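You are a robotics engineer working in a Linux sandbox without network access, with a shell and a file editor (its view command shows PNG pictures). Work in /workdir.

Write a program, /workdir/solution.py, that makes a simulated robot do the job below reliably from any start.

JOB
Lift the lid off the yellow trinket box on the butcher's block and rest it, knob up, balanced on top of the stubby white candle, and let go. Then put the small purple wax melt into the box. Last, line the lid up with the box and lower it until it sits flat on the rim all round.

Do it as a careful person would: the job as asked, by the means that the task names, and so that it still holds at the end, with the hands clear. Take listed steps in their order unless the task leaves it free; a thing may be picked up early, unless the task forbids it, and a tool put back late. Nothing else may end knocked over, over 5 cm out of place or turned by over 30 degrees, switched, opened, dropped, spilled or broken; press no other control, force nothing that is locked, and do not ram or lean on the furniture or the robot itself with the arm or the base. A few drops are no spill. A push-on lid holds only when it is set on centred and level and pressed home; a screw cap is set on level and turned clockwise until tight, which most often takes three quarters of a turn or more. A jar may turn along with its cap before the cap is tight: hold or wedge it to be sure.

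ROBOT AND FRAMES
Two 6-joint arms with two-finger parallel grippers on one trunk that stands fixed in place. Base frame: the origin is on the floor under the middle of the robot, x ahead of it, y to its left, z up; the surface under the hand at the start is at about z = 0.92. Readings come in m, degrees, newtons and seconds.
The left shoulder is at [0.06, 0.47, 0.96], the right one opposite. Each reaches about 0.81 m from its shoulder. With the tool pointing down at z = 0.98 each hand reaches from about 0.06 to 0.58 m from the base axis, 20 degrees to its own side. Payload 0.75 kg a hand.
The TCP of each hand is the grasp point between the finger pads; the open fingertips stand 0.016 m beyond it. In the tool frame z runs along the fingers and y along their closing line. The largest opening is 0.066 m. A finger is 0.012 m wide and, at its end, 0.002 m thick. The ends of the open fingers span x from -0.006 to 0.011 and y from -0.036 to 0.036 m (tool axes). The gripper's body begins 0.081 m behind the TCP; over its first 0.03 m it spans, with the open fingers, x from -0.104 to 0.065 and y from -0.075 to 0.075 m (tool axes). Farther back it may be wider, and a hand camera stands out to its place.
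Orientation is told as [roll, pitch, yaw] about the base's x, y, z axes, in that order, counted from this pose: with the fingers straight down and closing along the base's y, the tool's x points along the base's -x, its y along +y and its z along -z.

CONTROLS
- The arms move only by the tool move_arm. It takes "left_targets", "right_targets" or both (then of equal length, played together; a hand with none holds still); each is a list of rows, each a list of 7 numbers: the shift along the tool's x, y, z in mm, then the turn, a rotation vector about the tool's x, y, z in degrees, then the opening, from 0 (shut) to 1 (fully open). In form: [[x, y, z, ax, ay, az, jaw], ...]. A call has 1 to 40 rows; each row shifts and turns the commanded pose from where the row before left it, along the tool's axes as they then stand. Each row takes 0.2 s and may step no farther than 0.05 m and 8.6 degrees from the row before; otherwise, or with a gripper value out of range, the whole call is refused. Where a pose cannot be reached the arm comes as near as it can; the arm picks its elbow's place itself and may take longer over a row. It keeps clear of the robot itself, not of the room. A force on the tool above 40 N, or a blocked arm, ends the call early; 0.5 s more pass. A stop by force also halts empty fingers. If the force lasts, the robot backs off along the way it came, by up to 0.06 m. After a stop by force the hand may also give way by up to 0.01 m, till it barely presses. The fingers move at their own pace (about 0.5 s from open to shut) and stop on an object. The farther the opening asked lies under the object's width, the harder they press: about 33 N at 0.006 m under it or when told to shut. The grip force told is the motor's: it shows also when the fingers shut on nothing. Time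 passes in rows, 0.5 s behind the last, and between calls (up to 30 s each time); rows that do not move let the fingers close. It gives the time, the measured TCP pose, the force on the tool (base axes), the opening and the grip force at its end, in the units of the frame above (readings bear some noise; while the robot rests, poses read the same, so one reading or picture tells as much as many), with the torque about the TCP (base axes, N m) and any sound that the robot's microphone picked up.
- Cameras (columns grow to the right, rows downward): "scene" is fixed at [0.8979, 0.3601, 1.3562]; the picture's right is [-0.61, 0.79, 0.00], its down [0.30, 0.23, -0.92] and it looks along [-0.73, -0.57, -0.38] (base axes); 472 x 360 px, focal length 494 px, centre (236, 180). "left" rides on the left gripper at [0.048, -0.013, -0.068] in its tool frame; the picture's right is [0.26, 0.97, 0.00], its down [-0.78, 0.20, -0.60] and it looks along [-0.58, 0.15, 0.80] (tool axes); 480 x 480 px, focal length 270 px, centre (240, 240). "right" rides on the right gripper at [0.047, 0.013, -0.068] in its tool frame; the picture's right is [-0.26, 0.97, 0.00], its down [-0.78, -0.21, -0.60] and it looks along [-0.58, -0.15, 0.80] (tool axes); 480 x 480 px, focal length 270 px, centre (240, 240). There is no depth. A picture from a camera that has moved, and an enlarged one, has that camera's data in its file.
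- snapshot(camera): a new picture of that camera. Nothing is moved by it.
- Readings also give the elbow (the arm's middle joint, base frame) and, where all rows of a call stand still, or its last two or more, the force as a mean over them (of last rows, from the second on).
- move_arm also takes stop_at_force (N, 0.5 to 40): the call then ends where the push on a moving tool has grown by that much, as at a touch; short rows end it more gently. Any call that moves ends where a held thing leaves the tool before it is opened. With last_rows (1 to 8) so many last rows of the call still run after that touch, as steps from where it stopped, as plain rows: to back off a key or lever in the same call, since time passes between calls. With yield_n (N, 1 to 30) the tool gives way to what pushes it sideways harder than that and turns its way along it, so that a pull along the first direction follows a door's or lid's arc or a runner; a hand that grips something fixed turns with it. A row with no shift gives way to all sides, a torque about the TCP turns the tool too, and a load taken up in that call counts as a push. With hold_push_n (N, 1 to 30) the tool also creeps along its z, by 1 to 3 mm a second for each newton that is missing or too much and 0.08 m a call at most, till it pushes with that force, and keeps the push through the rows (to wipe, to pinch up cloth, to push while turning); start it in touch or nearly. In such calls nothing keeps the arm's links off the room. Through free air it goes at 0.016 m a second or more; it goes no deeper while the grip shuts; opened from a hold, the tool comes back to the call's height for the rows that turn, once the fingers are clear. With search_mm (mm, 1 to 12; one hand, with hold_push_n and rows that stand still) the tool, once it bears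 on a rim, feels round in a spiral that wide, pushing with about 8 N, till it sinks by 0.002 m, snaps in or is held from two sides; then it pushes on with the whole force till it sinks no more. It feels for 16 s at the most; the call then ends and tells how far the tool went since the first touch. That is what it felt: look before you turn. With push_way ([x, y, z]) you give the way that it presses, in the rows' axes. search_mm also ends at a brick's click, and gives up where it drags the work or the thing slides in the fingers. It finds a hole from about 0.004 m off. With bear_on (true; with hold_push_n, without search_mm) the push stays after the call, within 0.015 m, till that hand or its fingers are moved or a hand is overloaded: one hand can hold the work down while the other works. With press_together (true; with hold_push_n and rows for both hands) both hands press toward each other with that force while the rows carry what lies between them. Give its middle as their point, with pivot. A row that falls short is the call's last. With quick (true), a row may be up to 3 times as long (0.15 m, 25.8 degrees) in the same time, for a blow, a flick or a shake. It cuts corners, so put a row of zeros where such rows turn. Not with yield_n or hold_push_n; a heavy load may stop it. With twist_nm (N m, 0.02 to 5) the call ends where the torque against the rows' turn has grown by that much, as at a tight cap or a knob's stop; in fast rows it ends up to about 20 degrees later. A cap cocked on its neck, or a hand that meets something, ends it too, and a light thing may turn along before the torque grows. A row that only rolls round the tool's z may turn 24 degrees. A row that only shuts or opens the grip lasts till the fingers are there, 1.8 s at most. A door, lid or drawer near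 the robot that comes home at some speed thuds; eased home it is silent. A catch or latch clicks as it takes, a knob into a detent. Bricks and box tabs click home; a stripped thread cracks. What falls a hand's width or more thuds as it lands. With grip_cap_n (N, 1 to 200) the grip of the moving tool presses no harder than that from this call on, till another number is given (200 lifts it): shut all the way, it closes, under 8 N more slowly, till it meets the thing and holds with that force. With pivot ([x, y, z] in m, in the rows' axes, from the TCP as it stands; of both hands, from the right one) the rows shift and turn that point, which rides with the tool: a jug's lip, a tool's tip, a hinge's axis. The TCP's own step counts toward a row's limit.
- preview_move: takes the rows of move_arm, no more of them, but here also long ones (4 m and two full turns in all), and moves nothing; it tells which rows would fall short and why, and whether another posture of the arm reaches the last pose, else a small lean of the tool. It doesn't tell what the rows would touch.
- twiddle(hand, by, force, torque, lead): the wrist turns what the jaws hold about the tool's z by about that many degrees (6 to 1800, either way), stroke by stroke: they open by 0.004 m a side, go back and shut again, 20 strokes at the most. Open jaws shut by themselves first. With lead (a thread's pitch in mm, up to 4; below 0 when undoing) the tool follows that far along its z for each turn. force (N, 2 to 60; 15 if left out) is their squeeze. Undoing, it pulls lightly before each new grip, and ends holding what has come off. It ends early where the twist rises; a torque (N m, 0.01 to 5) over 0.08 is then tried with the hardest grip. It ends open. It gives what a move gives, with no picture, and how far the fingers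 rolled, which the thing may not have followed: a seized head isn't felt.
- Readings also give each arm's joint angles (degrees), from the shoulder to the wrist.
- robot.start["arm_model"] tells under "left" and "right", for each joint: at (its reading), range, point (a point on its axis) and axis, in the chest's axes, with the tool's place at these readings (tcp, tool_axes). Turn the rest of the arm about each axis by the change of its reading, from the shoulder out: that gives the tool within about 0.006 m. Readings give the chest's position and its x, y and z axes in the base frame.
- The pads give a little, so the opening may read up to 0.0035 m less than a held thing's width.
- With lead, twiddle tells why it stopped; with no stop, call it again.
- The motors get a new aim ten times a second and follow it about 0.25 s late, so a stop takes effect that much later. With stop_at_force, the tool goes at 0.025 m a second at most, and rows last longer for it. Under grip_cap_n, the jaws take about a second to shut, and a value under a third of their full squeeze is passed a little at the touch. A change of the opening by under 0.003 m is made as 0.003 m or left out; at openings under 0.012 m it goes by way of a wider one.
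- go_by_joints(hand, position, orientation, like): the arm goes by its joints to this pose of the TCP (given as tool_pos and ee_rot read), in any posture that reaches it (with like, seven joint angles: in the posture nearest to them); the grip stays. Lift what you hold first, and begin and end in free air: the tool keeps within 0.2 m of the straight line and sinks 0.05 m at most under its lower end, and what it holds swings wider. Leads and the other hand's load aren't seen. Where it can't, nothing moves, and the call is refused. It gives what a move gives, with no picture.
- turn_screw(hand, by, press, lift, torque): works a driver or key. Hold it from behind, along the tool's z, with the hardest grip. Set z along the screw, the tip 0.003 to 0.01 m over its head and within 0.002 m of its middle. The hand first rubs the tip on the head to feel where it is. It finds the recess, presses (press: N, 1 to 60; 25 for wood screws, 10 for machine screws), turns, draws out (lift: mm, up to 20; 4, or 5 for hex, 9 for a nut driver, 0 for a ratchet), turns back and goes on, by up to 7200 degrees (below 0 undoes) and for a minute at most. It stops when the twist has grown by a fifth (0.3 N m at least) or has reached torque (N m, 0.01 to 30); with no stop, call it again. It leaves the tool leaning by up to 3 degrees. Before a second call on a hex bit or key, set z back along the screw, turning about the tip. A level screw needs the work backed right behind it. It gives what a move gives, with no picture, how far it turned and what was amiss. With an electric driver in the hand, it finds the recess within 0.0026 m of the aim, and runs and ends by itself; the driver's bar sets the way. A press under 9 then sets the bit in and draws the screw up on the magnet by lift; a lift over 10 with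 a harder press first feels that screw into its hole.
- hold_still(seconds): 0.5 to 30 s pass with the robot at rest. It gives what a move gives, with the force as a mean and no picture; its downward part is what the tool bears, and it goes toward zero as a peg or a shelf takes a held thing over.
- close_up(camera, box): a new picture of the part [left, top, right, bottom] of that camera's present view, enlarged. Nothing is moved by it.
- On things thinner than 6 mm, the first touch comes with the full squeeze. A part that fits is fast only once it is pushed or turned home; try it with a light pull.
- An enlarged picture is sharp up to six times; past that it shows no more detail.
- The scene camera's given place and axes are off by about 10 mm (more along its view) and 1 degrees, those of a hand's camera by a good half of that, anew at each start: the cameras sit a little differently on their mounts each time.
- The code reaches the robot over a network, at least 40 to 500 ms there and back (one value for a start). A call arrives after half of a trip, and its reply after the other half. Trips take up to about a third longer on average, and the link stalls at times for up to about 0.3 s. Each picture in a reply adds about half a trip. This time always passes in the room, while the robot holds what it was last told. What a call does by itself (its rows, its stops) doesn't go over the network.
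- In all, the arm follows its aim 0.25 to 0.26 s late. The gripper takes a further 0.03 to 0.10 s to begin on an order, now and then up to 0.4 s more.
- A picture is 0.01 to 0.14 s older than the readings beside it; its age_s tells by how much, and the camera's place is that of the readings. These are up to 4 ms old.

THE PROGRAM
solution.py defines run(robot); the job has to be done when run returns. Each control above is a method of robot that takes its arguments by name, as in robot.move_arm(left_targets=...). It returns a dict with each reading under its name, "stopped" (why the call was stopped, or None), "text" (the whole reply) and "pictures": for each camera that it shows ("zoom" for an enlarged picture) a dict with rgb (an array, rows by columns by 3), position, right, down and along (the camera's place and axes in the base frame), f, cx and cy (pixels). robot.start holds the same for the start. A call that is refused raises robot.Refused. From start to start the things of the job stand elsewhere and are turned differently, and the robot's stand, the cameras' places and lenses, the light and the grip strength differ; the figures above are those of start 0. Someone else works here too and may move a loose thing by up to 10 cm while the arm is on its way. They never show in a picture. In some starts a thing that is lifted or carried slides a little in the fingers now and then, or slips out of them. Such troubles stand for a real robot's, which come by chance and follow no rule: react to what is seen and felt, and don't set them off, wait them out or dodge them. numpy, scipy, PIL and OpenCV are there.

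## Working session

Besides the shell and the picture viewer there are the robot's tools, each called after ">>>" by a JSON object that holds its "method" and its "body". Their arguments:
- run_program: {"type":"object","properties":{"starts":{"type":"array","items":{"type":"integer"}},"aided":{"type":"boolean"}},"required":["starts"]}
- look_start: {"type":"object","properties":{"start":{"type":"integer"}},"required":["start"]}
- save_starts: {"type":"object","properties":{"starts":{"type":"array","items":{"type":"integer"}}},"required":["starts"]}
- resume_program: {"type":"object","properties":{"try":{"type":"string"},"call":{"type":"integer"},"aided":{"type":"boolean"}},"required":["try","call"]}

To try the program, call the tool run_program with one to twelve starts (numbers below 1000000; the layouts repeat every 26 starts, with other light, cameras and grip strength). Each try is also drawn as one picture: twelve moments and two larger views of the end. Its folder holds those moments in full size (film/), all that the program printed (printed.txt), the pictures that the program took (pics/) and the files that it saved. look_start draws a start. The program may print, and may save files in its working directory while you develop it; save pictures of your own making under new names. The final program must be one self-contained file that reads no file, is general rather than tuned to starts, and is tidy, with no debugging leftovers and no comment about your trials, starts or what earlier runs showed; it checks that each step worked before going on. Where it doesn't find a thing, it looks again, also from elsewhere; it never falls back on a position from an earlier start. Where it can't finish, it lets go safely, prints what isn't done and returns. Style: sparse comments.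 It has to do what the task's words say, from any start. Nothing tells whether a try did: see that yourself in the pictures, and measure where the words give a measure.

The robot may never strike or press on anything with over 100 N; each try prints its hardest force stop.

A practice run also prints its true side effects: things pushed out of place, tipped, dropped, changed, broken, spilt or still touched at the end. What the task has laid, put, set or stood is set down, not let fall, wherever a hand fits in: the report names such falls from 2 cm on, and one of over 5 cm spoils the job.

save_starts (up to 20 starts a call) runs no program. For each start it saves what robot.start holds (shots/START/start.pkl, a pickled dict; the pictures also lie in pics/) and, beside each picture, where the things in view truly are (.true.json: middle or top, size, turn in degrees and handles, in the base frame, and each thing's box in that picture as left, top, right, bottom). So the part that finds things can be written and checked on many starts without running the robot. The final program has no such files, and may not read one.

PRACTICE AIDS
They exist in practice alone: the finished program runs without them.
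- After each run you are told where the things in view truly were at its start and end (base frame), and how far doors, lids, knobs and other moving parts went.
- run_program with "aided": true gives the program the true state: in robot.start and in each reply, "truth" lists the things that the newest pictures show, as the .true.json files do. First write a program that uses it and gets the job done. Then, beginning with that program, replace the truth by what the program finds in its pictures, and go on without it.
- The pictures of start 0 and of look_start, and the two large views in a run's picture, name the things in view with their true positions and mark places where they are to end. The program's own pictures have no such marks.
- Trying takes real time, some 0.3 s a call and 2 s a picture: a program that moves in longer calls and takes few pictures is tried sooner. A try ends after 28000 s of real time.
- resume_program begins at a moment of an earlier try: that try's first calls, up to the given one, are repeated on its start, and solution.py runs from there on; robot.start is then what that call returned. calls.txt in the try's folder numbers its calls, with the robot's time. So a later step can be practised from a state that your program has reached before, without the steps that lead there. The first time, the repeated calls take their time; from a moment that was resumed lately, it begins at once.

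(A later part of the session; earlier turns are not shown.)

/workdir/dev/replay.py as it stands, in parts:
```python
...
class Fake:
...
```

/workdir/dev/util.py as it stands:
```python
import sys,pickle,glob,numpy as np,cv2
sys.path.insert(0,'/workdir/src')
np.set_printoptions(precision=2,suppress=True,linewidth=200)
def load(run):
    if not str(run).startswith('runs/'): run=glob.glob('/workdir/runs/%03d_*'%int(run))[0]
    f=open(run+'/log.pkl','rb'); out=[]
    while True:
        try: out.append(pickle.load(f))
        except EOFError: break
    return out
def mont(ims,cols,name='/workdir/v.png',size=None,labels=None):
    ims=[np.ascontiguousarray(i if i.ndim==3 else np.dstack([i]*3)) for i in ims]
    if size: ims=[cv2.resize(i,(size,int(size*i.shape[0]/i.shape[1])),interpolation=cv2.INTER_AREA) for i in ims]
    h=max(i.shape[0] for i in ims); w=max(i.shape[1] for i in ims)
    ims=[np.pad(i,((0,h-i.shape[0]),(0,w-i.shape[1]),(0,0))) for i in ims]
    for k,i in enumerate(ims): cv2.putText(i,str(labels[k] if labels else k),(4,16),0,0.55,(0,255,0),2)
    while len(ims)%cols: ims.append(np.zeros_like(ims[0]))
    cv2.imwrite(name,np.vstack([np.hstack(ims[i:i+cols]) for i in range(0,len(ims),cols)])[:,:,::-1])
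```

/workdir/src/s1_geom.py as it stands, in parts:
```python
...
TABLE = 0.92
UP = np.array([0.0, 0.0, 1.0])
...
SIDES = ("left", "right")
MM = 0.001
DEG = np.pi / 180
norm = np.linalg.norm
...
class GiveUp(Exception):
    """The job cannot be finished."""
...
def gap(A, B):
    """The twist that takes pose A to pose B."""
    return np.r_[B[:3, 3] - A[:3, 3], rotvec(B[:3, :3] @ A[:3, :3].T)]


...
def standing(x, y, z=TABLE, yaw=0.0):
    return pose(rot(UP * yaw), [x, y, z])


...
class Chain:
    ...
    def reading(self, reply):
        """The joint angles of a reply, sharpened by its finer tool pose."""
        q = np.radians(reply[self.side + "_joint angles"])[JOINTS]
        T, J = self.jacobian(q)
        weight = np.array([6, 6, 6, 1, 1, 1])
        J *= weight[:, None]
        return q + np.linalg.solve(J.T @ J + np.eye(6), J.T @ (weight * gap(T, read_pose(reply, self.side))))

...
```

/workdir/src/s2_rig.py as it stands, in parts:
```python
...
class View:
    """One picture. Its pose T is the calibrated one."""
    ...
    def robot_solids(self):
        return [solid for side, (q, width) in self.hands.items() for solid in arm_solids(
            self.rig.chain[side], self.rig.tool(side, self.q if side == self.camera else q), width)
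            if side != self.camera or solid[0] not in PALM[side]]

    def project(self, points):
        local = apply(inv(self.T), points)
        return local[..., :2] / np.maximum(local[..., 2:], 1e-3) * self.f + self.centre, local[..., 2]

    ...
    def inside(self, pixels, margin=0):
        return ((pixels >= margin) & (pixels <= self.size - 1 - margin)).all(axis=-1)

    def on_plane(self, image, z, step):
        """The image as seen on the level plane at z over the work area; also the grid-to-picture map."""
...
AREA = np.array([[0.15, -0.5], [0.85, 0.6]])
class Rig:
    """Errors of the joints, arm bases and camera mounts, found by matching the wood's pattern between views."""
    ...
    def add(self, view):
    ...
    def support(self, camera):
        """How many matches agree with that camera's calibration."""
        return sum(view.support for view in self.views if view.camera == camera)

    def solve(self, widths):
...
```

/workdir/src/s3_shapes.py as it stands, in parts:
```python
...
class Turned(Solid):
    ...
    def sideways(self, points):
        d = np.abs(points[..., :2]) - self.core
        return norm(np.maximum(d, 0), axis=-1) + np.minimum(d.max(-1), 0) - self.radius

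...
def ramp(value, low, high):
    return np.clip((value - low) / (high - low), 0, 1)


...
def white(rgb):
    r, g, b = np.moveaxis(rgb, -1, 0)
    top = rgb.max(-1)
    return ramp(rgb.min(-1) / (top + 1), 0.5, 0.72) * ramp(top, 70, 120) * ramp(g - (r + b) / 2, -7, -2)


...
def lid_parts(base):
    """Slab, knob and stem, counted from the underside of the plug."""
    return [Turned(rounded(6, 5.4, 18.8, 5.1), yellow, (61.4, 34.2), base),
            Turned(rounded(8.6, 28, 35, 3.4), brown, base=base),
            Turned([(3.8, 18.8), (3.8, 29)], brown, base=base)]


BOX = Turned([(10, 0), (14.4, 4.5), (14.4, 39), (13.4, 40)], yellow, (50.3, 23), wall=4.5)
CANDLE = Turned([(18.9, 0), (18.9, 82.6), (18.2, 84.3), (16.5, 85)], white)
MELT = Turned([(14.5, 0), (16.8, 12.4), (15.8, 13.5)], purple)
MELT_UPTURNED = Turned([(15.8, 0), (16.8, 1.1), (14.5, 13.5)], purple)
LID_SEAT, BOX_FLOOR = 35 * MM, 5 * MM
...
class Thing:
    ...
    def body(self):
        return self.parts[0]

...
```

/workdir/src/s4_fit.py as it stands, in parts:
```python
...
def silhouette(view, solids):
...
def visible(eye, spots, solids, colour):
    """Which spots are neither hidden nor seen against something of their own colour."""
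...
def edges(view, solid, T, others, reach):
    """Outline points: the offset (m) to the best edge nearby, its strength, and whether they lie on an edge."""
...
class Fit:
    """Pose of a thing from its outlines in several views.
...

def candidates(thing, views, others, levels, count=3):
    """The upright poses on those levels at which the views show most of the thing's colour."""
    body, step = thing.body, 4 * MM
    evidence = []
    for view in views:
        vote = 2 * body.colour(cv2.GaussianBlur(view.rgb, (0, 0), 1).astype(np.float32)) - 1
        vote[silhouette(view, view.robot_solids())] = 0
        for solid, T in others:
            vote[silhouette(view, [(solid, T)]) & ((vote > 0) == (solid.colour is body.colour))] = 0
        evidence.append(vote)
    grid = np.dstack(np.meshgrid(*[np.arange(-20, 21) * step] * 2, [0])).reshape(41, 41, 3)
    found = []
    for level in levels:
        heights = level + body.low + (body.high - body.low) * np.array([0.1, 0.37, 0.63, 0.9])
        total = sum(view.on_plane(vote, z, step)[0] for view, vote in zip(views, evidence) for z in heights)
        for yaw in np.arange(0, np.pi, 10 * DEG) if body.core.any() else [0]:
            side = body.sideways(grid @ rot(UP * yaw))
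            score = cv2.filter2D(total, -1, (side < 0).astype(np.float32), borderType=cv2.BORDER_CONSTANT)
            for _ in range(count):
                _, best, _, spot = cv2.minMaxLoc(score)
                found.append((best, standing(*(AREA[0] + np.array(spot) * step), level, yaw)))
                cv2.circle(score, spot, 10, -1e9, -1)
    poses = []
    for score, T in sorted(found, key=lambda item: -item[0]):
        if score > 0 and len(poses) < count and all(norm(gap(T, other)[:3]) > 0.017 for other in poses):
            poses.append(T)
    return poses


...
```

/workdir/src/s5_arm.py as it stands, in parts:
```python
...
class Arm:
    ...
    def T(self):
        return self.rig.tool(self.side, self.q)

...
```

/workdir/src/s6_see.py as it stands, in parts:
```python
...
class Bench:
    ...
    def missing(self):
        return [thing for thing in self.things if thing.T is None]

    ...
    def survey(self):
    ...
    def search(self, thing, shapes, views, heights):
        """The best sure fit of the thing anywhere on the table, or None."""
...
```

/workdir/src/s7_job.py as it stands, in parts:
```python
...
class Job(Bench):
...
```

```bash
cd /workdir && cat dev/vis.py dev/ds.py; cat > dev/t28.py <<'E'
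# rerun a survey up to find(), keep job and views
from replay import *
import vis
def upto_find(run):
    L=load(run); job=Job(Fake(L)); got={}
    class Stop(Exception): pass
    def find(views): got['v']=views; raise Stop
    job.find=find
    try: job.survey()
    except Stop: pass
    del job.find
    return job,got['v']
if __name__=='__main__':
    job,views=upto_find(sys.argv[1])
    print(len(views),[ (v.camera[0],v.support) for v in views])
    mont([v.rgb for v in views],5,size=380)
    mont([(white(cv2.GaussianBlur(v.rgb,(0,0),1).astype(np.float32))*255).astype(np.uint8) for v in views],5,name='/workdir/v2.png',size=380)
    for g in candidates(job.candle,views,[],[TABLE],6):
        f=Fit([CANDLE],g,views,[],np.r_[.03,.03,1e-5,1e-5,1e-5,1e-5],14); print(g[:3,3],f.T[:3,3],f.quality,f.cover)
    f=Fit([CANDLE],standing(.487,.264),views,[],np.r_[.03,.03,1e-5,1e-5,1e-5,1e-5],14); print(f.T[:3,3]*1000,f.quality,f.cover)
E
python dev/t28.py runs/016_start67
```

```text
from ba import *
def draw(v,items,col=(0,255,0),im=None):
    im=v.rgb.copy() if im is None else im
    for s,T in items:
        sp,px,n=outline(v,s,T,0.0008)
        for p in px[v.inside(px)]: im[int(round(p[1])),int(round(p[0]))]=col
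    return im
FLAT=np.r_[0.05,0.05,1e-5,1e-5,1e-5,0.5]; FREE=np.r_[0.05,0.05,0.05,0.3,0.3,0.3]
from replay import *
def mkthings():
    j=Job.__new__(Job); Job.make_things(j) if hasattr(Job,'make_things') else None
    return j
def new_things():
    job=Job(Fake([('start',{},pickle.load(open('/workdir/shots/0/start.pkl','rb')))]))
    return {t.name:t for t in job.things}
RUNS={'runs/010_start1':999,'runs/011_start0':130,'runs/011_start2':200,'runs/011_start3':60,'runs/011_start4':200,'runs/011_start9':200,'runs/011_start13':999}
def cases(runs=RUNS):
    TH=new_things()
    for run,last in runs.items():
        for c in checks(run):
            if c['last']>last: break
            for n,t in TH.items(): t.put(c['before'][n])
            yield run,c,TH
def others(TH,t): return [s for o in TH.values() if o is not t and o.T is not None for s in o.solids()]
16 [('l', 395), ('s', 313), ('l', 377), ('l', 338), ('l', 249), ('l', 361), ('l', 101), ('l', 109), ('s', 296), ('r', 297), ('r', 272), ('r', 401), ('r', 364), ('r', 365), ('r', 173), ('s', 133)]
[ 0.82 -0.47  0.92] [ 0.82 -0.46  0.92] 0.14345909066885468 34.51088194324042
[ 0.79 -0.45  0.92] [ 0.79 -0.44  0.92] 0.22063518003990895 39.1666468107632
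[ 0.75 -0.37  0.92] [ 0.75 -0.36  0.92] 0.17300785976813152 52.21858317335865
[ 0.77 -0.4   0.92] [ 0.76 -0.4   0.92] 0.2630444555782881 47.13451774940097
[ 0.77 -0.48  0.92] [ 0.76 -0.46  0.92] 0.1707558546208204 41.09440395253044
[0.49 0.26 0.92] [0.49 0.26 0.92] 0.948800008709397 417.9671746157378
[485.65 263.7  920.  ] 0.9488000086037985 417.96718401038106
```

View /workdir/v.png

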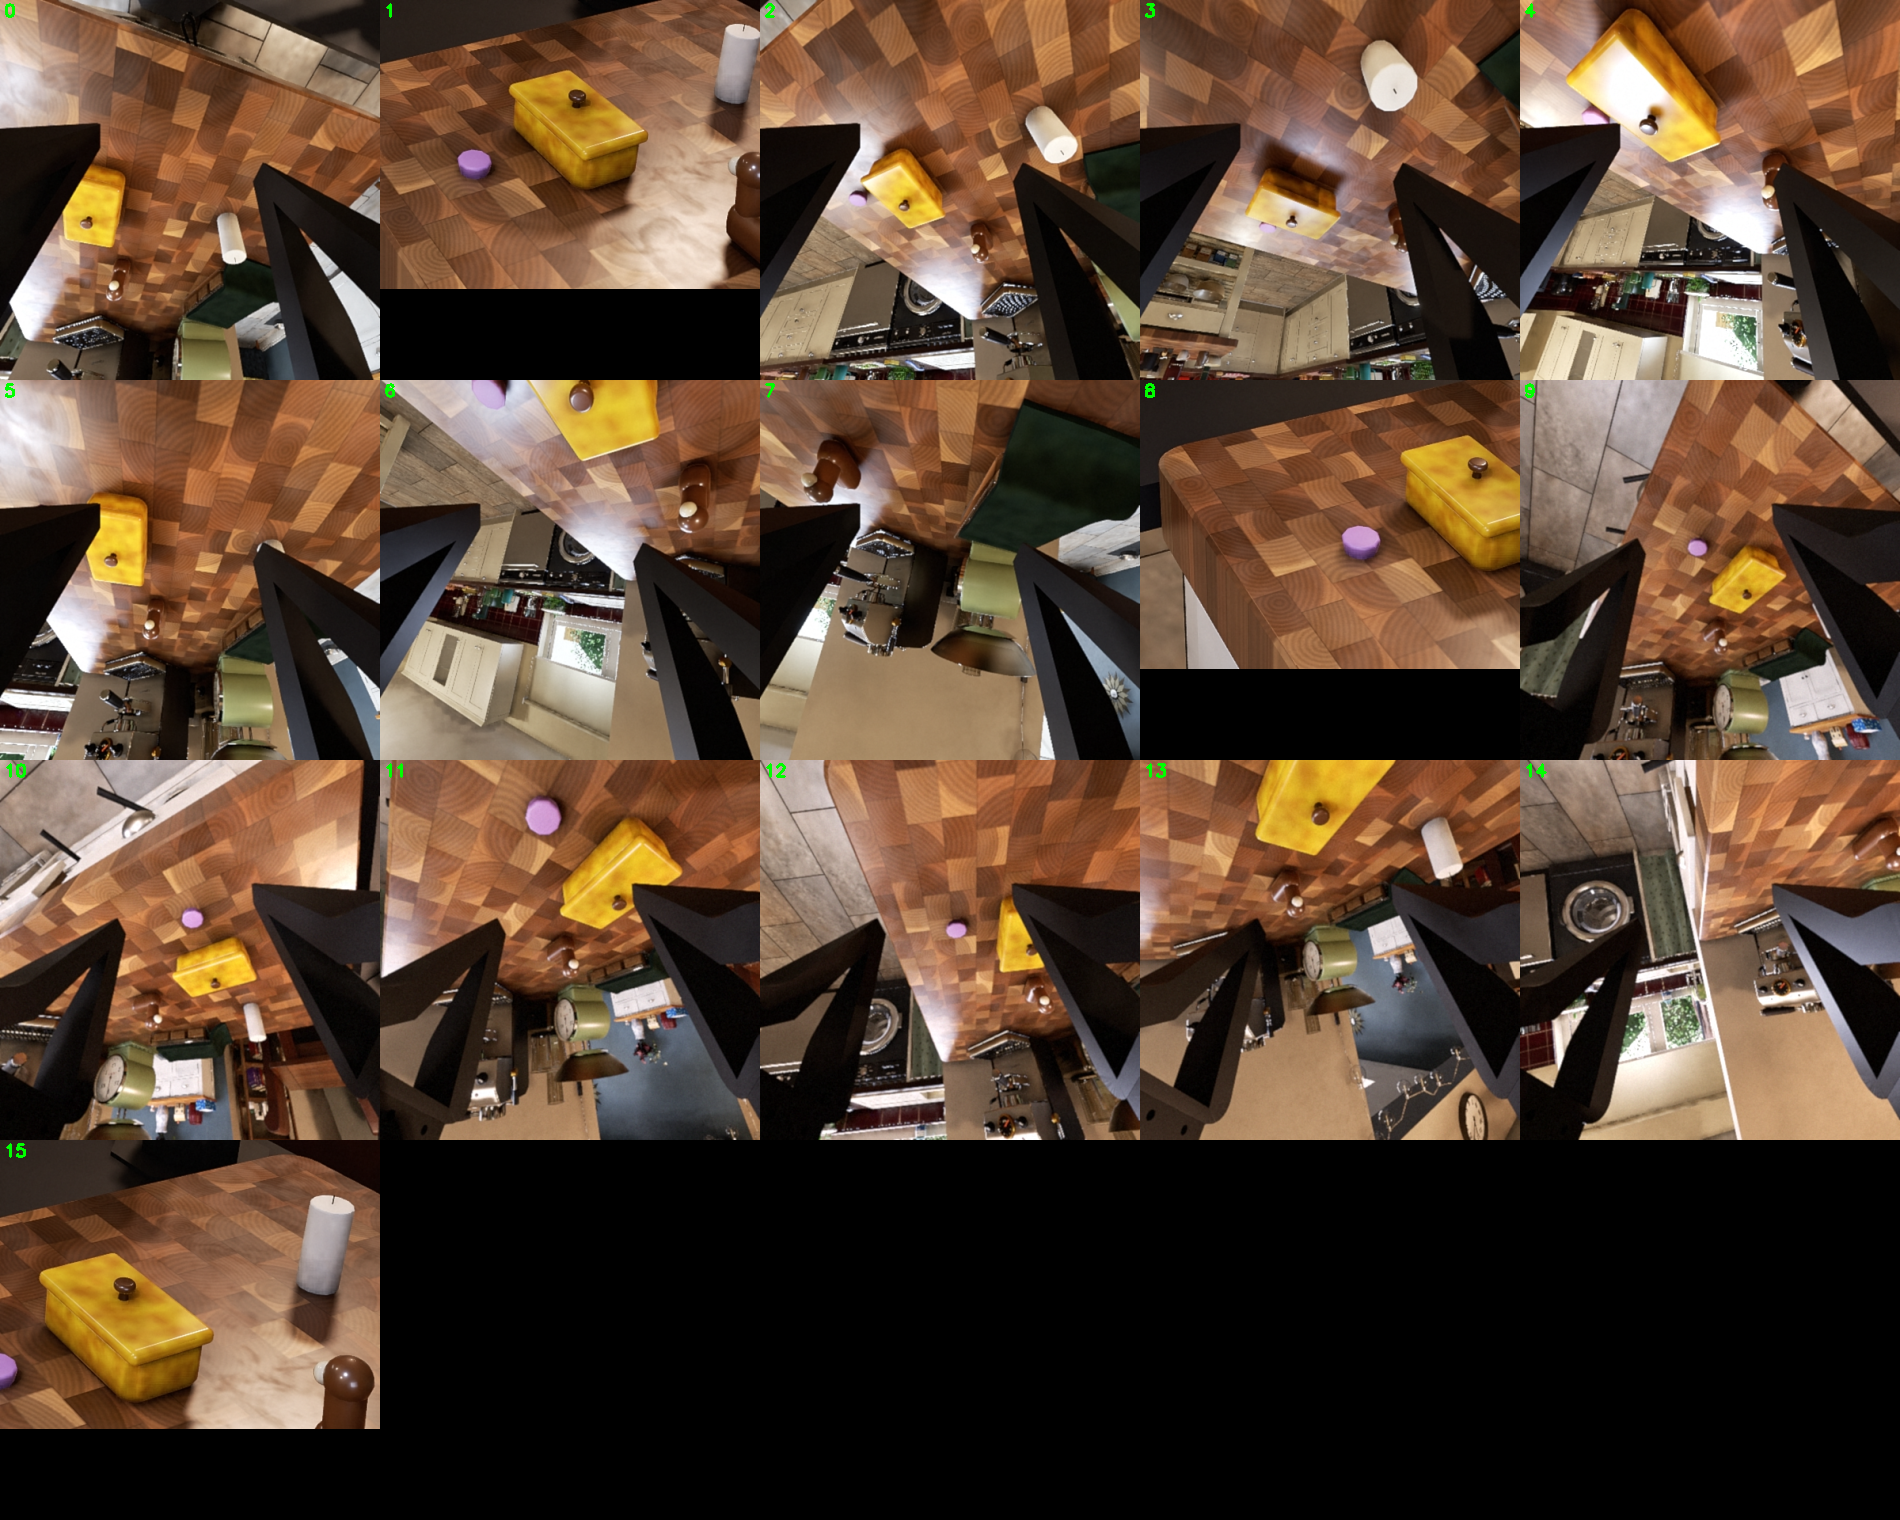

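View /workdir/v2.png

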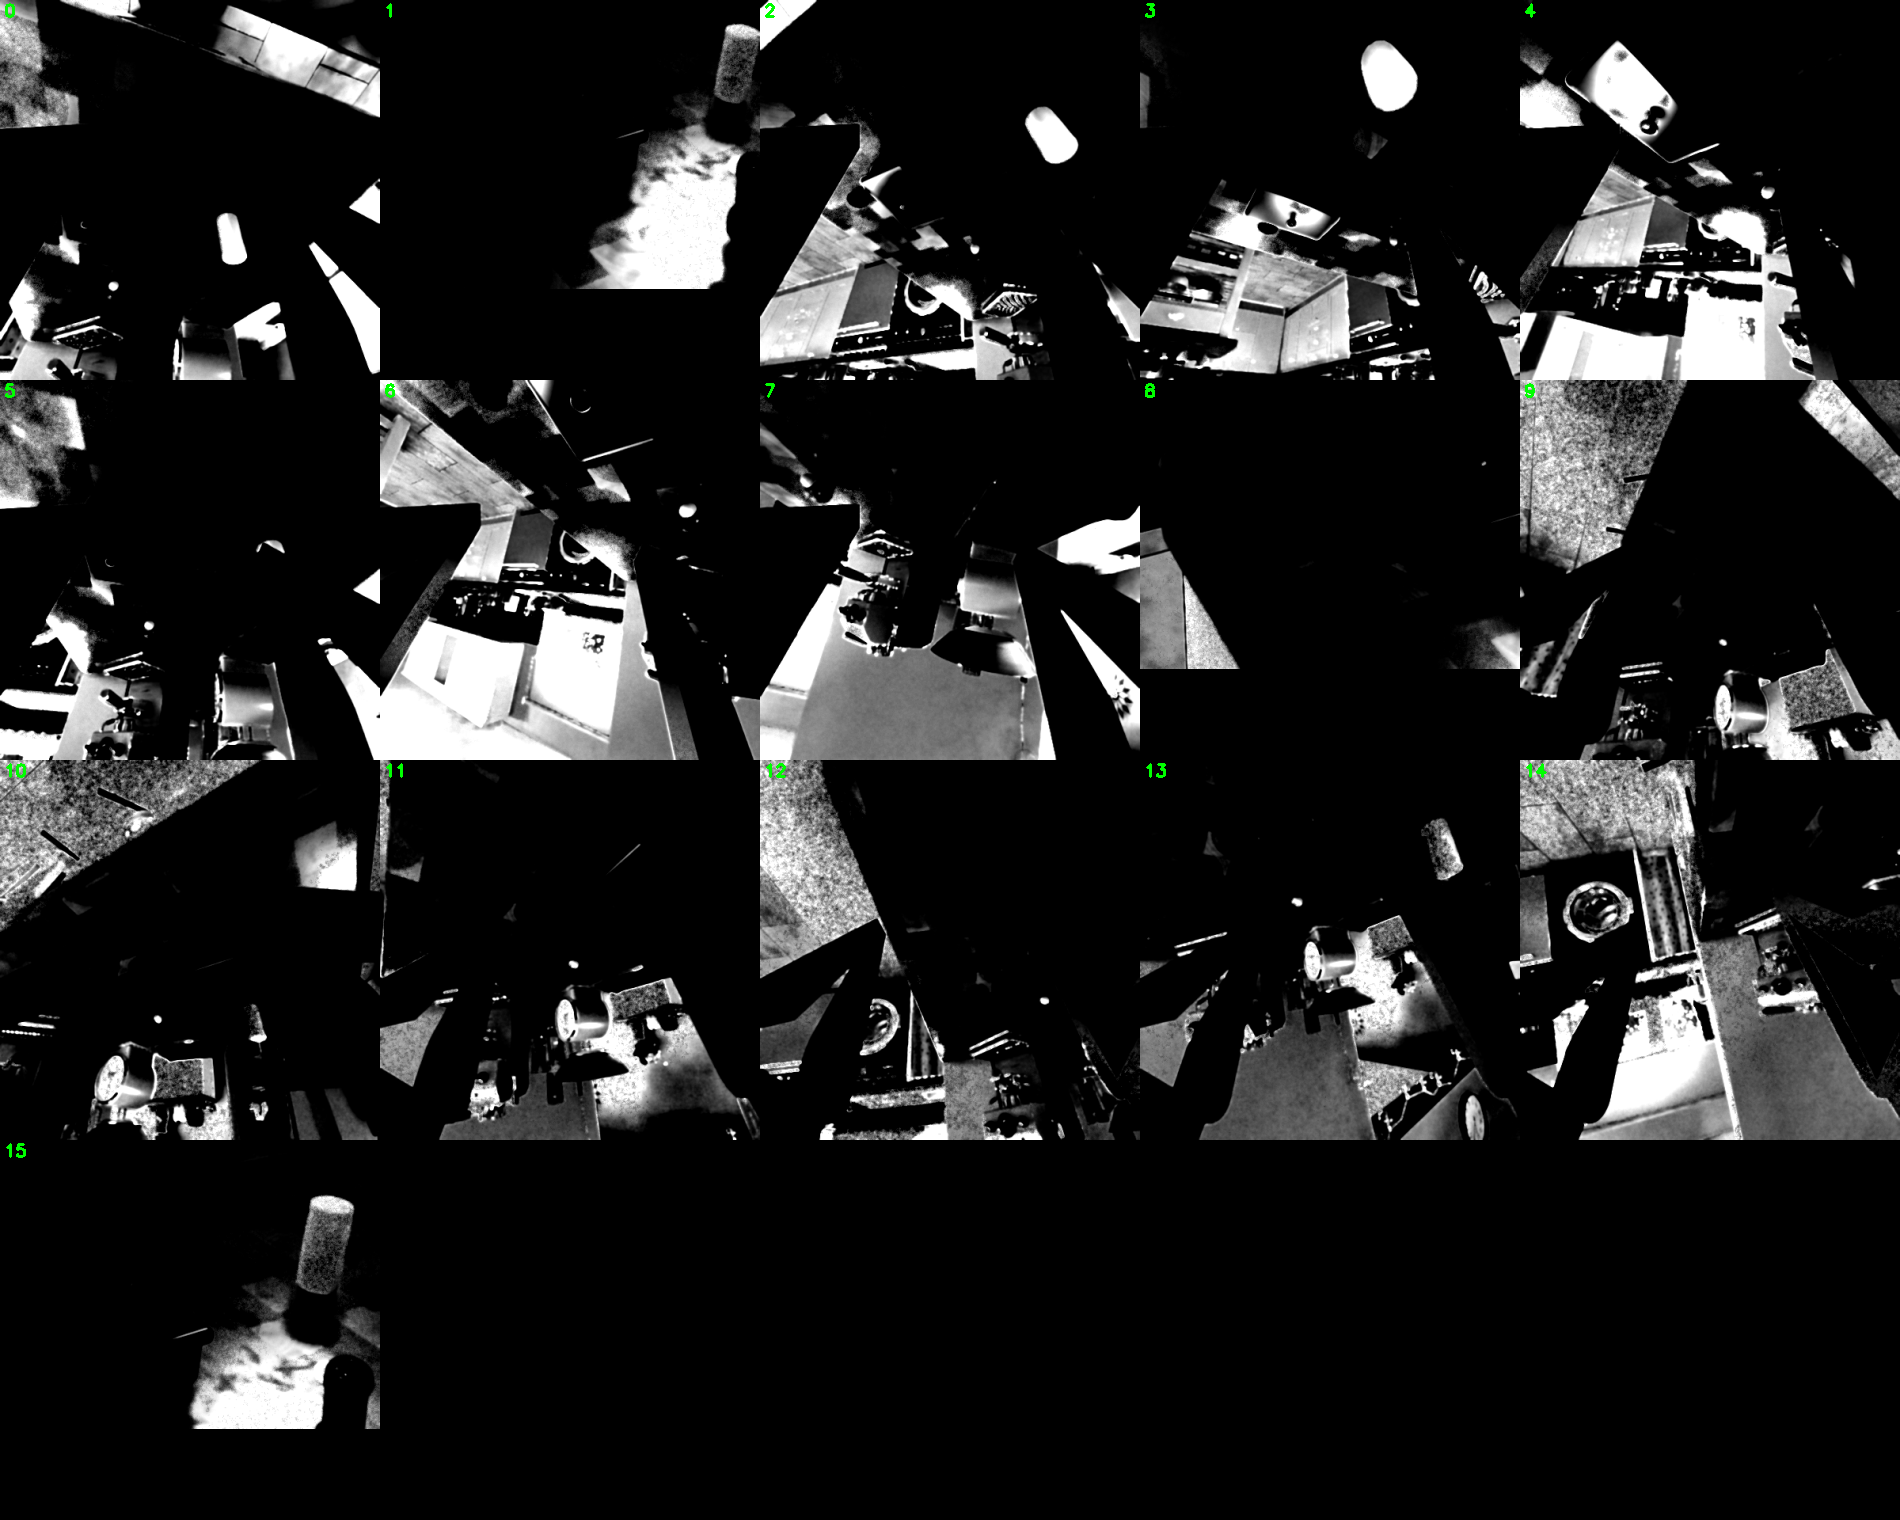

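```bash
cd /workdir && cat dev/ba.py | head -40; df -h /tmp /workdir | tail -2; free -g | head -2; cat > dev/mkcache.py <<'E'
from t28 import *
import glob,os
os.makedirs('/tmp/sv',exist_ok=True)
runs=sorted(r for r in glob.glob('runs/01[2-9]_*')+glob.glob('runs/0[2-9]?_*') if os.path.exists(r+'/log.pkl'))
for run in runs[int(sys.argv[1])::2]:
    out='/tmp/sv/'+os.path.basename(run)+'.pkl'
    if os.path.exists(out): continue
    L=load(run); rig=Rig(L[0][2]); q={s:(rig.chain[s].reading(L[0][2]),0.066) for s in SIDES}
    views=[View(rig,s,L[0][2]['pictures'][s],dict(q)) for s in SIDES]; n=0
    for name,k,r in L[1:]:
        if name in('snapshot','close_up'):
            views.append(View(rig,k['camera'],list(r['pictures'].values())[0],dict(q)))
            if len(views)==17: break
        else: q={s:(rig.chain[s].reading(r),r[s+'_gripper_width']) for s in SIDES}
    for v in views: rig.add(v)
    rig.solve((300,100,30,10,5,3,2,2,2)); rig.sift=rig.matcher=None
    for v in views: v.marks=None
    pickle.dump((rig,views),open(out,'wb'))
E
(python dev/mkcache.py 0 & python dev/mkcache.py 1; wait); ls /tmp/sv | wc -l
```

```text
from util import *
import time
for _f in sorted(glob.glob('/workdir/src/s[0-9]_*.py')): exec(compile(open(_f).read(),_f,'exec'))
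def hands_of(r): return {s:(np.radians(r[s+'_joint angles'])[JOINTS], r[s+'_gripper_width']) for s in SIDES}
def truth(L):
    T={}
    for n,k,r in L[::-1]:
        for t in r.get('truth',[]): T[t['name']]=t
    return T
def build(run,use=lambda v:True):
    L=load(run); st=L[0][2]; rig=Rig(st); h=hands_of(st); V=[]
    for n,k,r in L:
        if 'left_joint angles' in r: h=hands_of(r)
        for c,p in r['pictures'].items():
            v=View(rig,k['camera'] if c=='zoom' else c,p,h); v.zoom=c=='zoom'; v.truth=r.get('truth'); V.append(v)
    for v in V:
        if (v.zoom==(v.camera=='scene')) and use(v): rig.add(v)
    rig.solve((300,100,30,10,5,3,2,2,2))
    return rig,V,L
if __name__=='__main__':
    for run in sorted(glob.glob('runs/007_*')):
        t=time.time(); rig,V,L=build(run)
        print(run,'%.1fs'%(time.time()-t),rig.support,'slack',np.std([v.slack for v in rig.views],0)/([MM]*3+[DEG]*3))
        for s in SIDES:
            x=rig.x[rig.part[s]]; print('  ',x[:6]/DEG,x[6:9]/MM,x[9:12]/DEG,x[12:15]/MM,x[15:18]/DEG,x[18:]/DEG)
        x=rig.x[-6:]; print('   scene',x[:3]/MM,x[3:]/DEG)
        rig.sift=rig.matcher=None
        pickle.dump((rig,V,truth(L)),open('dev/'+run[5:]+'.pkl','wb'))
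def cached(s): return pickle.load(open('/workdir/dev/007_start%d.pkl'%s,'rb'))
STARTS=[0,1,5,7,10,12,15,17,18,19,24,25]
/dev/vda        252G  6.4G   75G   8% /
/dev/vda        252G  6.4G   75G   8% /
               total        used        free      shared  buff/cache   available
Mem:               3           0           3           0           0           3
52
```

```bash
cd /workdir && cat > dev/t29.py <<'E'
# true poses for cached surveys (by own fit) + colour stats
from replay import *
import re
def first_poses(name):
    out={}
    for l in open('runs/%s/notes.txt'%name):
        m=re.search(r'search \S+ (closed box|candle|wax melt) q (\S+) cov \S+ \((\S+) (\S+) (\S+)\) yaw (\S+)',l)
        if m and m[1] not in out: out[m[1]]=standing(*[float(m[k])*MM for k in (3,4,5)],float(m[6])*DEG)
    if name=='016_start67': out['candle']=standing(.48565,.2637)
    return out
def surveys():
    for f in sorted(glob.glob('/tmp/sv/*.pkl')):
        name=os.path.basename(f)[:-4]; rig,V=pickle.load(open(f,'rb'))
        V=[v for v in V if (v.support if v.camera in SIDES else rig.support('scene'))>25]
        yield name,rig,V,first_poses(name)
if __name__=='__main__':
    S=[]
    for name,rig,V,P in surveys():
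        line=name[4:]
        for cam in ('left','right','scene'):
            px=[];wd=[]
            for v in V:
                if v.camera!=cam: continue
                m=cv2.erode(silhouette(v,[(CANDLE,P['candle'])]).astype(np.uint8),np.ones((11,11)))>0
                m&=~silhouette(v,v.robot_solids()+[(p,P['closed box']) for p in [BOX]+lid_parts(35)])
                px.append(cv2.GaussianBlur(v.rgb,(0,0),1)[m].astype(float))
            px=np.vstack(px)
            if len(px)>50:
                c=np.median(px,0); line+=' | %3d %3d %3d t%+3.0f w%.2f'%(*c,np.median(px[:,1]-px[:,[0,2]].mean(1)),white(px).mean())
        print(line)
E
python dev/t29.py
```

```text
start0 | 180 152 130 t +0 w0.72 | 183 168 153 t +0 w0.97 | 139 125 114 t -2 w0.70
start25 | 226 218 205 t +1 w0.97 | 206 197 190 t -1 w0.95 | 171 145 115 t +0 w0.75
start5 | 231 202 164 t +1 w0.82 | 197 193 190 t +0 w0.99 | 202 190 190 t -6 w0.30
start8 | 217 212 209 t +0 w0.99 | 202 189 184 t -3 w0.75 | 174 150 124 t -0 w0.66
start11 | 230 240 244 t +4 w1.00 | 192 188 185 t -0 w0.99 | 163 160 160 t -2 w0.86
start14 | 180 170 154 t +2 w0.98 | 206 214 220 t +2 w1.00 | 164 152 151 t -6 w0.37
start15 | 224 215 204 t +2 w0.99 | 189 180 173 t -2 w0.96
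start16 | 217 207 204 t -2 w0.86 | 179 177 175 t -0 w0.97 | 169 169 179 t -4 w0.52
start17 | 212 181 146 t -1 w0.60 | 200 188 183 t -2 w0.84 | 209 209 212 t -2 w0.95
start18 | 236 229 223 t -0 w0.98 | 205 205 205 t +0 w0.99 | 180 157 134 t -0 w0.83
start2 | 224 210 179 t +4 w0.85 | 194 185 180 t -2 w0.95 | 173 170 169 t -1 w0.98
start20 | 228 203 183 t +0 w0.93 | 210 200 192 t -0 w0.98 | 200 194 196 t -4 w0.56
start3 | 244 231 204 t +1 w0.88 | 197 187 177 t +0 w0.96 | 147 132 119 t -1 w0.65
start4 | 230 200 185 t -4 w0.56 | 184 164 153 t -4 w0.58 | 193 202 208 t +0 w1.00
start6 | 212 190 162 t +2 w0.93 | 212 206 201 t -0 w0.99 | 194 184 178 t -2 w0.89
start9 | 195 173 145 t +2 w0.92 | 244 237 229 t +0 w1.00
start40 | 182 168 154 t -0 w0.94 | 201 190 183 t -2 w0.87 | 213 209 211 t -3 w0.72
start41 | 239 220 206 t +4 w0.97 | 197 189 185 t -2 w0.82 | 181 175 173 t -2 w0.85
start42 | 223 217 214 t +1 w0.94 | 211 219 222 t +2 w1.00 | 217 173 128 t +1 w0.49
start43 | 189 165 135 t -1 w0.64 | 199 182 173 t -2 w0.78 | 185 156 121 t +2 w0.69
start44 | 254 245 240 t +0 w0.94 | 199 191 189 t -4 w0.71 | 208 199 195 t -2 w0.92
start45 | 179 168 144 t +4 w0.94 | 199 191 186 t -0 w0.99 | 194 194 201 t -4 w0.56
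start46 | 215 195 177 t -2 w0.95 | 212 205 201 t -2 w0.95 | 191 188 191 t -3 w0.76
start47 | 206 202 198 t +1 w0.99 | 215 202 194 t -2 w0.90 | 171 165 163 t -2 w0.91
start48 | 190 173 146 t +1 w0.73 | 204 201 200 t -0 w0.99 | 153 124  95 t -1 w0.54
start49 | 223 206 191 t +0 w0.95 | 206 192 186 t -3 w0.76 | 163 164 165 t -0 w0.99
start50 | 201 198 176 t +3 w0.82 | 208 197 191 t -2 w0.88 | 176 149 126 t +0 w0.64
start51 | 241 232 226 t -1 w0.94 | 206 199 196 t -2 w0.92 | 206 196 186 t -0 w0.97
start40 | 182 168 155 t -0 w0.95 | 201 189 181 t -2 w0.86 | 213 209 211 t -3 w0.72
start48 | 181 163 137 t +1 w0.76 | 194 191 191 t -0 w0.99 | 152 123  95 t -1 w0.53
start52 | 160 141 118 t +2 w0.88 | 200 190 176 t +2 w0.98 | 190 186 187 t -2 w0.84
start53 | 201 189 167 t +4 w0.99 | 204 195 187 t -2 w0.94 | 181 175 174 t -2 w0.91
start54 | 209 183 150 t +0 w0.72 | 206 195 186 t -0 w0.96 | 212 207 207 t -3 w0.81
start55 | 215 185 147 t +0 w0.68 | 181 180 181 t +0 w0.96 | 198 199 200 t -1 w0.95
start56 | 196 171 147 t -2 w0.89 | 207 200 191 t -0 w0.98 | 156 140 128 t -2 w0.91
start57 | 203 173 143 t -2 w0.67 | 210 191 183 t -5 w0.43 | 191 188 192 t -3 w0.79
start58 | 194 179 154 t +4 w0.96 | 216 206 198 t -2 w0.92 | 178 173 174 t -3 w0.82
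start59 | 220 198 178 t -0 w0.92 | 179 173 172 t -2 w0.83 | 181 172 180 t -8 w0.11
start60 | 229 218 204 t +2 w0.97 | 222 206 193 t -2 w0.89 | 171 157 151 t -4 w0.56
start61 | 255 243 214 t +6 w0.97 | 174 168 164 t +0 w0.99 | 196 187 173 t +4 w1.00
start53 | 202 189 167 t +4 w0.99 | 203 194 187 t -2 w0.94 | 181 175 174 t -2 w0.91
start62 | 192 173 147 t +1 w0.96 | 189 178 171 t -2 w0.93 | 207 199 198 t -4 w0.73
start63 | 237 218 199 t +0 w0.94 | 181 174 169 t -1 w0.99 | 159 141 130 t -4 w0.49
start64 | 203 184 153 t +4 w0.93 | 207 197 188 t -1 w0.99
start65 | 195 175 150 t +0 w0.77 | 188 174 164 t -2 w0.88 | 172 142 117 t -4 w0.48
start66 | 198 183 169 t +0 w0.97 | 189 181 173 t +0 w1.00 | 187 179 175 t -2 w0.92
start67 | 224 208 195 t +2 w0.98 | 213 195 188 t -5 w0.39 | 171 161 162 t -6 w0.32
start68 | 209 197 188 t +0 w0.92 | 196 189 184 t -1 w0.96 | 213 210 214 t -4 w0.69
start69 | 208 182 150 t +0 w0.68 | 198 205 207 t +4 w1.00 | 200 189 185 t -4 w0.68
start70 | 224 218 209 t +3 w0.99 | 240 225 219 t -2 w0.82 | 193 188 184 t -1 w0.98
start71 | 217 192 163 t -0 w0.81 | 201 196 191 t -0 w0.98 | 197 186 181 t -3 w0.76
start72 | 205 193 175 t +2 w0.99 | 221 217 211 t +0 w1.00 | 185 160 139 t -4 w0.54
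```

```bash
cd /workdir && cat > dev/t30.py <<'E'
from t29 import *
def white2(rgb):
    r, g, b = np.moveaxis(rgb, -1, 0)
    top = rgb.max(-1)
    return ramp(rgb.min(-1) / (top + 1), 0.48, 0.68) * ramp(top, 70, 120) * ramp(g - (r + b) / 2, -14, -7)
def scoremap(body,colour,views,others,w):
    step=4*MM; ev=[]
    for view in views:
        vote = 2 * colour(cv2.GaussianBlur(view.rgb, (0, 0), 1).astype(np.float32)) - 1
        vote[silhouette(view, view.robot_solids())] = 0
        for solid, T in others:
            vote[silhouette(view, [(solid, T)]) & ((vote > 0) == (solid.colour is body.colour))] = 0
        ev.append(vote)
    grid = np.dstack(np.meshgrid(*[np.arange(-20, 21) * step] * 2, [0])).reshape(41, 41, 3)
    heights = TABLE + body.low + (body.high - body.low) * np.array([0.1, 0.37, 0.63, 0.9])
    fl=np.array([view.on_plane(vote, z, step)[0] for view, vote in zip(views, ev) for z in heights])
    side = body.sideways(grid); ins=(side<0).astype(np.float32); ring=((side>4*MM)&(side<16*MM)).astype(np.float32)
    a=cv2.filter2D(fl.sum(0),-1,ins/ins.sum(),borderType=cv2.BORDER_CONSTANT)
    b=cv2.filter2D(fl.clip(0).sum(0),-1,ring/ring.sum(),borderType=cv2.BORDER_CONSTANT)
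    return [(a-k*b)/4 for k in w]
def judge(S,T):
    yy,xx=np.indices(S.shape); d=np.hypot(xx*4*MM+AREA[0,0]-T[0,3],yy*4*MM+AREA[0,1]-T[1,3])
    return S[d<0.01].max(),S[d>0.04].max()
W=(0,1,1.5)
rng=np.random.default_rng(0); R=[];R3=[]
for name,rig,V,P in surveys():
    oth=[(p,P['closed box']) for p in [BOX]+lid_parts(35)]
    R.append([judge(S,P['candle']) for c in (white,white2) for S in scoremap(CANDLE,c,V,oth,W)])
    see=[v for v in V if v.inside(v.project(P['candle'][:3,3]+UP*.04)[0],10) and visible(v.T[:3,3],P['candle'][None,:3,3]+UP*.04,v.robot_solids(),white)[0]]
    for _ in range(2):
        sub=[see[i] for i in rng.permutation(len(see))[:3]]
        R3.append([judge(S,P['candle']) for c in (white,white2) for S in scoremap(CANDLE,c,sub,oth,W)])
for X in (np.array(R),np.array(R3)):
    print('true min',X[...,0].min(0),'false max',X[...,1].max(0)); print('margin min',(X[...,0]-X[...,1]).min(0),'mean',(X[...,0]-X[...,1]).mean(0),'top1',(X[...,0]>X[...,1]).mean(0))
E
python dev/t30.py
```

```text
true min [ 1.27  0.43 -0.12  4.18  2.48  1.63] false max [5.87 2.58 1.49 6.35 2.59 1.49]
margin min [-0.91 -0.69 -0.63  0.16  1.15  0.74] mean [2.79 2.37 1.85 3.9  2.96 2.11] top1 [0.96 0.98 0.96 1.   1.   1.  ]
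true min [ 0.42  0.02 -0.18  1.47  0.37 -0.3 ] false max [2.07 1.14 0.76 2.79 1.46 0.95]
margin min [-0.46 -0.47 -0.53 -0.96 -0.87 -0.96] mean [0.82 0.71 0.52 1.04 0.86 0.58] top1 [0.88 0.93 0.89 0.95 0.96 0.94]
```

```bash
cd /workdir && cat dev/ed.py; python - <<'E'
import sys; sys.path.insert(0,'dev')
from ed import sub
sub('src/s3_shapes.py',"return ramp(rgb.min(-1) / (top + 1), 0.5, 0.72) * ramp(top, 70, 120) * ramp(g - (r + b) / 2, -7, -2)",
"return ramp(rgb.min(-1) / (top + 1), 0.48, 0.68) * ramp(top, 70, 120) * ramp(g - (r + b) / 2, -14, -7)")
sub('src/s4_fit.py','''def candidates(thing, views, others, levels, count=3):
    """The upright poses on those levels at which the views show most of the thing's colour."""''','''def mean_over(image, mask):
    return cv2.filter2D(image, -1, (mask / mask.sum()).astype(np.float32), borderType=cv2.BORDER_CONSTANT)


def candidates(thing, views, others, levels, count=4):
    """The upright poses on those levels at which the thing's colour stands out most from its surroundings."""''')
sub('src/s4_fit.py','''    grid = np.dstack(np.meshgrid(*[np.arange(-20, 21) * step] * 2, [0])).reshape(41, 41, 3)''','''    grid = np.dstack(np.meshgrid(*[np.arange(-22, 23) * step] * 2, [0])).reshape(45, 45, 3)''')
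sub('src/s4_fit.py','''        total = sum(view.on_plane(vote, z, step)[0] for view, vote in zip(views, evidence) for z in heights)
''','''        votes = np.array([view.on_plane(vote, z, step)[0] for view, vote in zip(views, evidence) for z in heights])
        total, ayes = votes.sum(0), votes.clip(0).sum(0)
''')
sub('src/s4_fit.py','''            score = cv2.filter2D(total, -1, (side < 0).astype(np.float32), borderType=cv2.BORDER_CONSTANT)
''','''            score = mean_over(total, side < 0) - mean_over(ayes, (side > step) & (side < 4 * step))
''')
E
cat > dev/t31.py <<'E'
# whole search on cached surveys, full and 3 views
from t29 import *
st=pickle.load(open('/workdir/shots/0/start.pkl','rb')); rng=np.random.default_rng(1)
for k,(name,rig,V,P) in enumerate(surveys()):
    if k%2!=int(sys.argv[1]): continue
    job=Job(Fake([('start',{},st)]))
    def lo(spot): raise GiveUp('look')
    job.look_over=lo
    try: job.find(V)
    except GiveUp: print(name,'MISSING',[t.name for t in job.missing()]); continue
    line=name+' d '+' '.join('%.1f'%(norm(gap(t.T,P[n])[:2])/MM) for t,n in ((job.box,'closed box'),(job.candle,'candle'),(job.melt,'wax melt')))+' |'
    for t in job.things:
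        c=t.centre; see=[v for v in V if v.inside(v.project(c)[0],10) and visible(v.T[:3,3],c[None],v.robot_solids(),white)[0]]
        sub=[see[i] for i in rng.permutation(len(see))[:3]]
        hs={'wax melt':[0,BOX_FLOOR],'lid':[0,.02,.04,.085]}.get(t.name,[0])
        f=job.search(t,[t.parts],sub,hs)
        line+=' %s %s'%(t.name[0],'%.2f/%.1f'%(f.quality,norm(gap(f.T,t.T)[:3])/MM) if f else 'NONE')
    print(line,flush=True)
E
(python dev/t31.py 0 & python dev/t31.py 1; wait)
```

```text
def sub(path,a,b):
    s=open(path).read(); assert s.count(a)==1,(path,a,s.count(a)); open(path,'w').write(s.replace(a,b))
012_start0 d 0.0 0.2 0.0 | b 0.95/0.4 c 0.82/0.6 l 0.81/0.6 w 0.87/0.1
012_start25 d 0.0 0.2 0.0 | b 0.74/2.2 c 0.89/0.1 l 0.84/0.1 w 0.80/0.0
012_start5 d 0.0 0.1 0.1 | b 0.94/0.2 c 0.98/0.1 l 0.92/0.8 w 0.83/0.0
012_start8 d 0.0 0.2 0.0 | b 0.96/0.3 c 0.96/0.3 l 0.91/0.3 w 0.72/0.2
013_start11 d 0.1 0.1 0.0 | b NONE c 0.95/0.7 l 0.95/0.3 w NONE
013_start14 d 0.1 0.1 0.0 | b NONE c 0.92/0.5 l 0.96/0.7 w 0.89/1.0
013_start15 d 0.0 0.1 0.1 | b 0.96/0.2 c 0.98/0.2 l NONE w 0.65/0.2
013_start16 d 0.0 0.2 0.0 | b 0.96/0.8 c 0.96/0.2 l 0.94/0.5 w NONE
013_start17 d 0.0 0.3 0.0 | b 0.97/0.1 c 0.76/0.3 l 0.91/0.3 w 0.92/0.1
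013_start18 d 0.0 0.4 0.1 | b NONE c 0.98/0.4 l 0.97/0.7 w 0.82/0.2
013_start2 d 0.0 0.3 0.0 | b NONE c 0.93/0.2 l 0.93/0.8 w 0.89/0.1
013_start20 d 0.0 0.2 0.0 | b NONE c 0.98/0.3 l 0.90/0.3 w 0.83/0.1
013_start3 d 0.1 0.0 0.2 | b NONE c 0.91/0.5 l NONE w 0.90/0.2
013_start4 d 0.1 0.2 0.0 | b 0.94/0.4 c 0.98/0.5 l 0.94/0.4 w 0.78/0.0
013_start6 d 0.0 0.3 0.0 | b 0.96/0.1 c 0.83/1.2 l 0.94/1.2 w NONE
013_start9 d 0.0 0.2 0.1 | b 0.95/0.2 c 0.98/0.3 l NONE w 0.75/0.5
014_start40 d 0.0 0.2 0.1 | b 0.97/0.4 c 0.96/0.2 l 0.94/0.3 w 0.78/0.3
014_start41 d 0.0 0.1 0.0 | b 0.90/0.3 c 0.99/0.1 l 0.97/0.2 w 0.75/0.1
014_start42 d 0.0 0.3 0.0 | b 0.92/0.8 c 0.99/0.2 l 0.96/0.5 w 0.74/0.1
014_start43 d 0.0 0.5 0.0 | b 0.94/0.6 c 0.68/0.3 l NONE w NONE
014_start44 d 0.0 0.1 0.0 | b 0.93/0.8 c 0.94/0.2 l NONE w NONE
014_start45 d 0.0 0.3 0.0 | b NONE c 0.82/0.1 l NONE w 0.79/0.1
014_start46 d 0.1 0.6 0.0 | b NONE c 0.99/0.0 l 0.96/0.3 w NONE
014_start48 d 0.0 0.2 0.0 | b 0.97/0.1 c 0.96/0.4 l 0.88/0.1 w 0.94/0.1
014_start47 MISSING ['wax melt']
014_start49 d 0.0 0.3 0.0 | b NONE c 0.93/0.3 l 0.97/0.5 w 0.67/0.1
014_start50 d 0.1 0.1 0.1 | b 0.68/1.3 c 0.94/0.1 l NONE w 0.93/0.2
014_start51 d 0.0 0.2 0.1 | b 0.94/0.1 c 0.96/0.5 l 0.97/0.6 w NONE
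015_start40 d 0.0 0.2 0.0 | b 0.97/0.3 c 0.95/0.2 l NONE w 0.73/0.2
015_start48 d 0.0 0.2 0.0 | b 0.97/0.2 c 0.93/0.2 l NONE w 0.84/0.1
015_start52 d 0.0 0.2 0.0 | b 0.98/0.3 c 0.96/0.5 l 0.68/0.5 w 0.89/0.2
015_start53 d 0.0 0.0 0.0 | b 0.97/0.2 c 0.99/0.2 l NONE w 0.92/0.3
015_start54 d 0.0 0.1 0.0 | b 0.92/0.4 c 0.97/0.6 l 0.92/0.8 w 0.87/0.2
015_start55 d 0.0 0.3 0.0 | b 0.94/0.6 c 0.92/0.5 l 0.93/0.5 w NONE
015_start57 d 0.0 0.2 0.0 | b 0.98/0.3 c 0.98/0.1 l NONE w 0.77/0.2
015_start56 d 0.0 0.2 0.0 | b 0.89/1.3 c 0.98/0.1 l 0.94/0.6 w 0.68/0.1
015_start59 d 0.0 0.2 0.0 | b NONE c 0.94/0.3 l 0.95/0.3 w NONE
015_start58 d 0.0 0.1 0.0 | b 0.93/0.6 c 0.98/0.3 l NONE w 0.83/0.1
015_start61 d 0.1 0.2 0.0 | b 0.92/0.5 c 0.98/0.4 l 0.94/1.2 w 0.66/0.3
015_start60 d 0.0 0.1 0.0 | b 0.95/0.4 c 0.96/0.4 l NONE w 0.84/0.2
016_start62 d 0.0 0.1 0.0 | b 0.97/0.3 c 0.98/0.4 l NONE w 0.85/0.2
016_start64 d 0.0 0.2 0.0 | b NONE c 0.94/0.6 l 0.94/0.5 w 0.93/0.1
016_start53 d 0.0 0.1 0.1 | b 0.96/0.1 c 0.99/0.4 l 0.96/0.6 w NONE
016_start66 d 0.0 0.1 0.0 | b 0.94/0.3 c 0.95/0.0 l NONE w 0.88/0.4
016_start63 d 0.0 0.1 0.0 | b NONE c 0.98/0.2 l 0.96/0.4 w 0.64/1.5
016_start68 d 0.0 0.2 0.1 | b NONE c 0.99/0.0 l 0.92/0.5 w 0.60/0.2
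016_start65 d 0.0 0.1 0.1 | b NONE c 0.84/2.0 l NONE w 0.71/0.1
016_start70 d 0.1 0.2 0.0 | b 0.95/0.2 c 0.94/0.7 l NONE w 0.87/0.2
016_start67 d 0.1 0.1 0.1 | b 0.95/0.2 c 0.89/0.3 l 0.97/0.6 w NONE
016_start72 d 0.0 0.3 0.0 | b 0.97/0.0 c 0.97/0.2 l 0.95/0.3 w 0.71/0.1
016_start69 d 0.0 0.1 0.0 | b 0.95/0.0 c 0.98/0.4 l NONE w 0.96/0.1
016_start71 d 0.0 0.3 0.0 | b NONE c 0.98/0.3 l NONE w 0.97/0.3
```

```bash
cd /workdir && cat > dev/t32.py <<'E'
from t29 import *
name=sys.argv[1]
rig,V=pickle.load(open('/tmp/sv/%s.pkl'%name,'rb')); P=first_poses(name)
oth=[(p,P['closed box']) for p in [BOX]+lid_parts(35)]+[(CANDLE,P['candle'])]
fr=np.r_[.03,.03,.03,1e-5,1e-5,1e-5]
for parts in ([MELT],[MELT_UPTURNED]):
    f=Fit(parts,P['wax melt'],V,oth,fr,14); print(f.T[:3,3]/MM,f.quality,f.cover)
f=Fit([MELT],P['wax melt'],V,oth,fr,14)
ims=[];lab=[]
for v in V:
    e=edges(v,MELT,f.T,v.robot_solids()+oth,1*MM)
    if e is None: continue
    px=e[1]; c=v.project(f.T[:3,3]+UP*.007); h=c[1]; r=0.032*v.f/h; k=150/r
    M=np.array([[k,0,150-k*c[0][0]],[0,k,150-k*c[0][1]]]); im=cv2.warpAffine(v.rgb,M,(300,300),flags=cv2.INTER_CUBIC)
    for p,hit in zip(px,e[6]): cv2.circle(im,tuple((M@np.r_[p,1]).round().astype(int).tolist()),1,(0,255,0) if hit else (255,0,0),-1)
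    ims.append(im); lab.append('%s %.2f s%d'%(v.camera,e[6].mean(),v.support))
mont(ims,5,labels=lab)
E
python dev/t32.py 014_start47; grep search runs/014_start47/notes.txt | head -5
```

```text
[437.69  14.29 919.97] 0.5354986356832262 249.57274742744917
[438.17  14.06 921.6 ] 0.47388784201912026 255.64965790128824
[31 48s] search 1.2s closed box q 0.95 cov 678 (487.4 132.3 920.0) yaw -0.1 tilt 0.0
[31 48s] search 0.7s candle q 0.98 cov 335 (519.8 321.9 920.0) yaw -0.0 tilt 0.0
[31 48s] search 1.0s wax melt q 0.53 cov 250 (437.7 14.3 920.0) yaw 0.0 tilt 0.0
```

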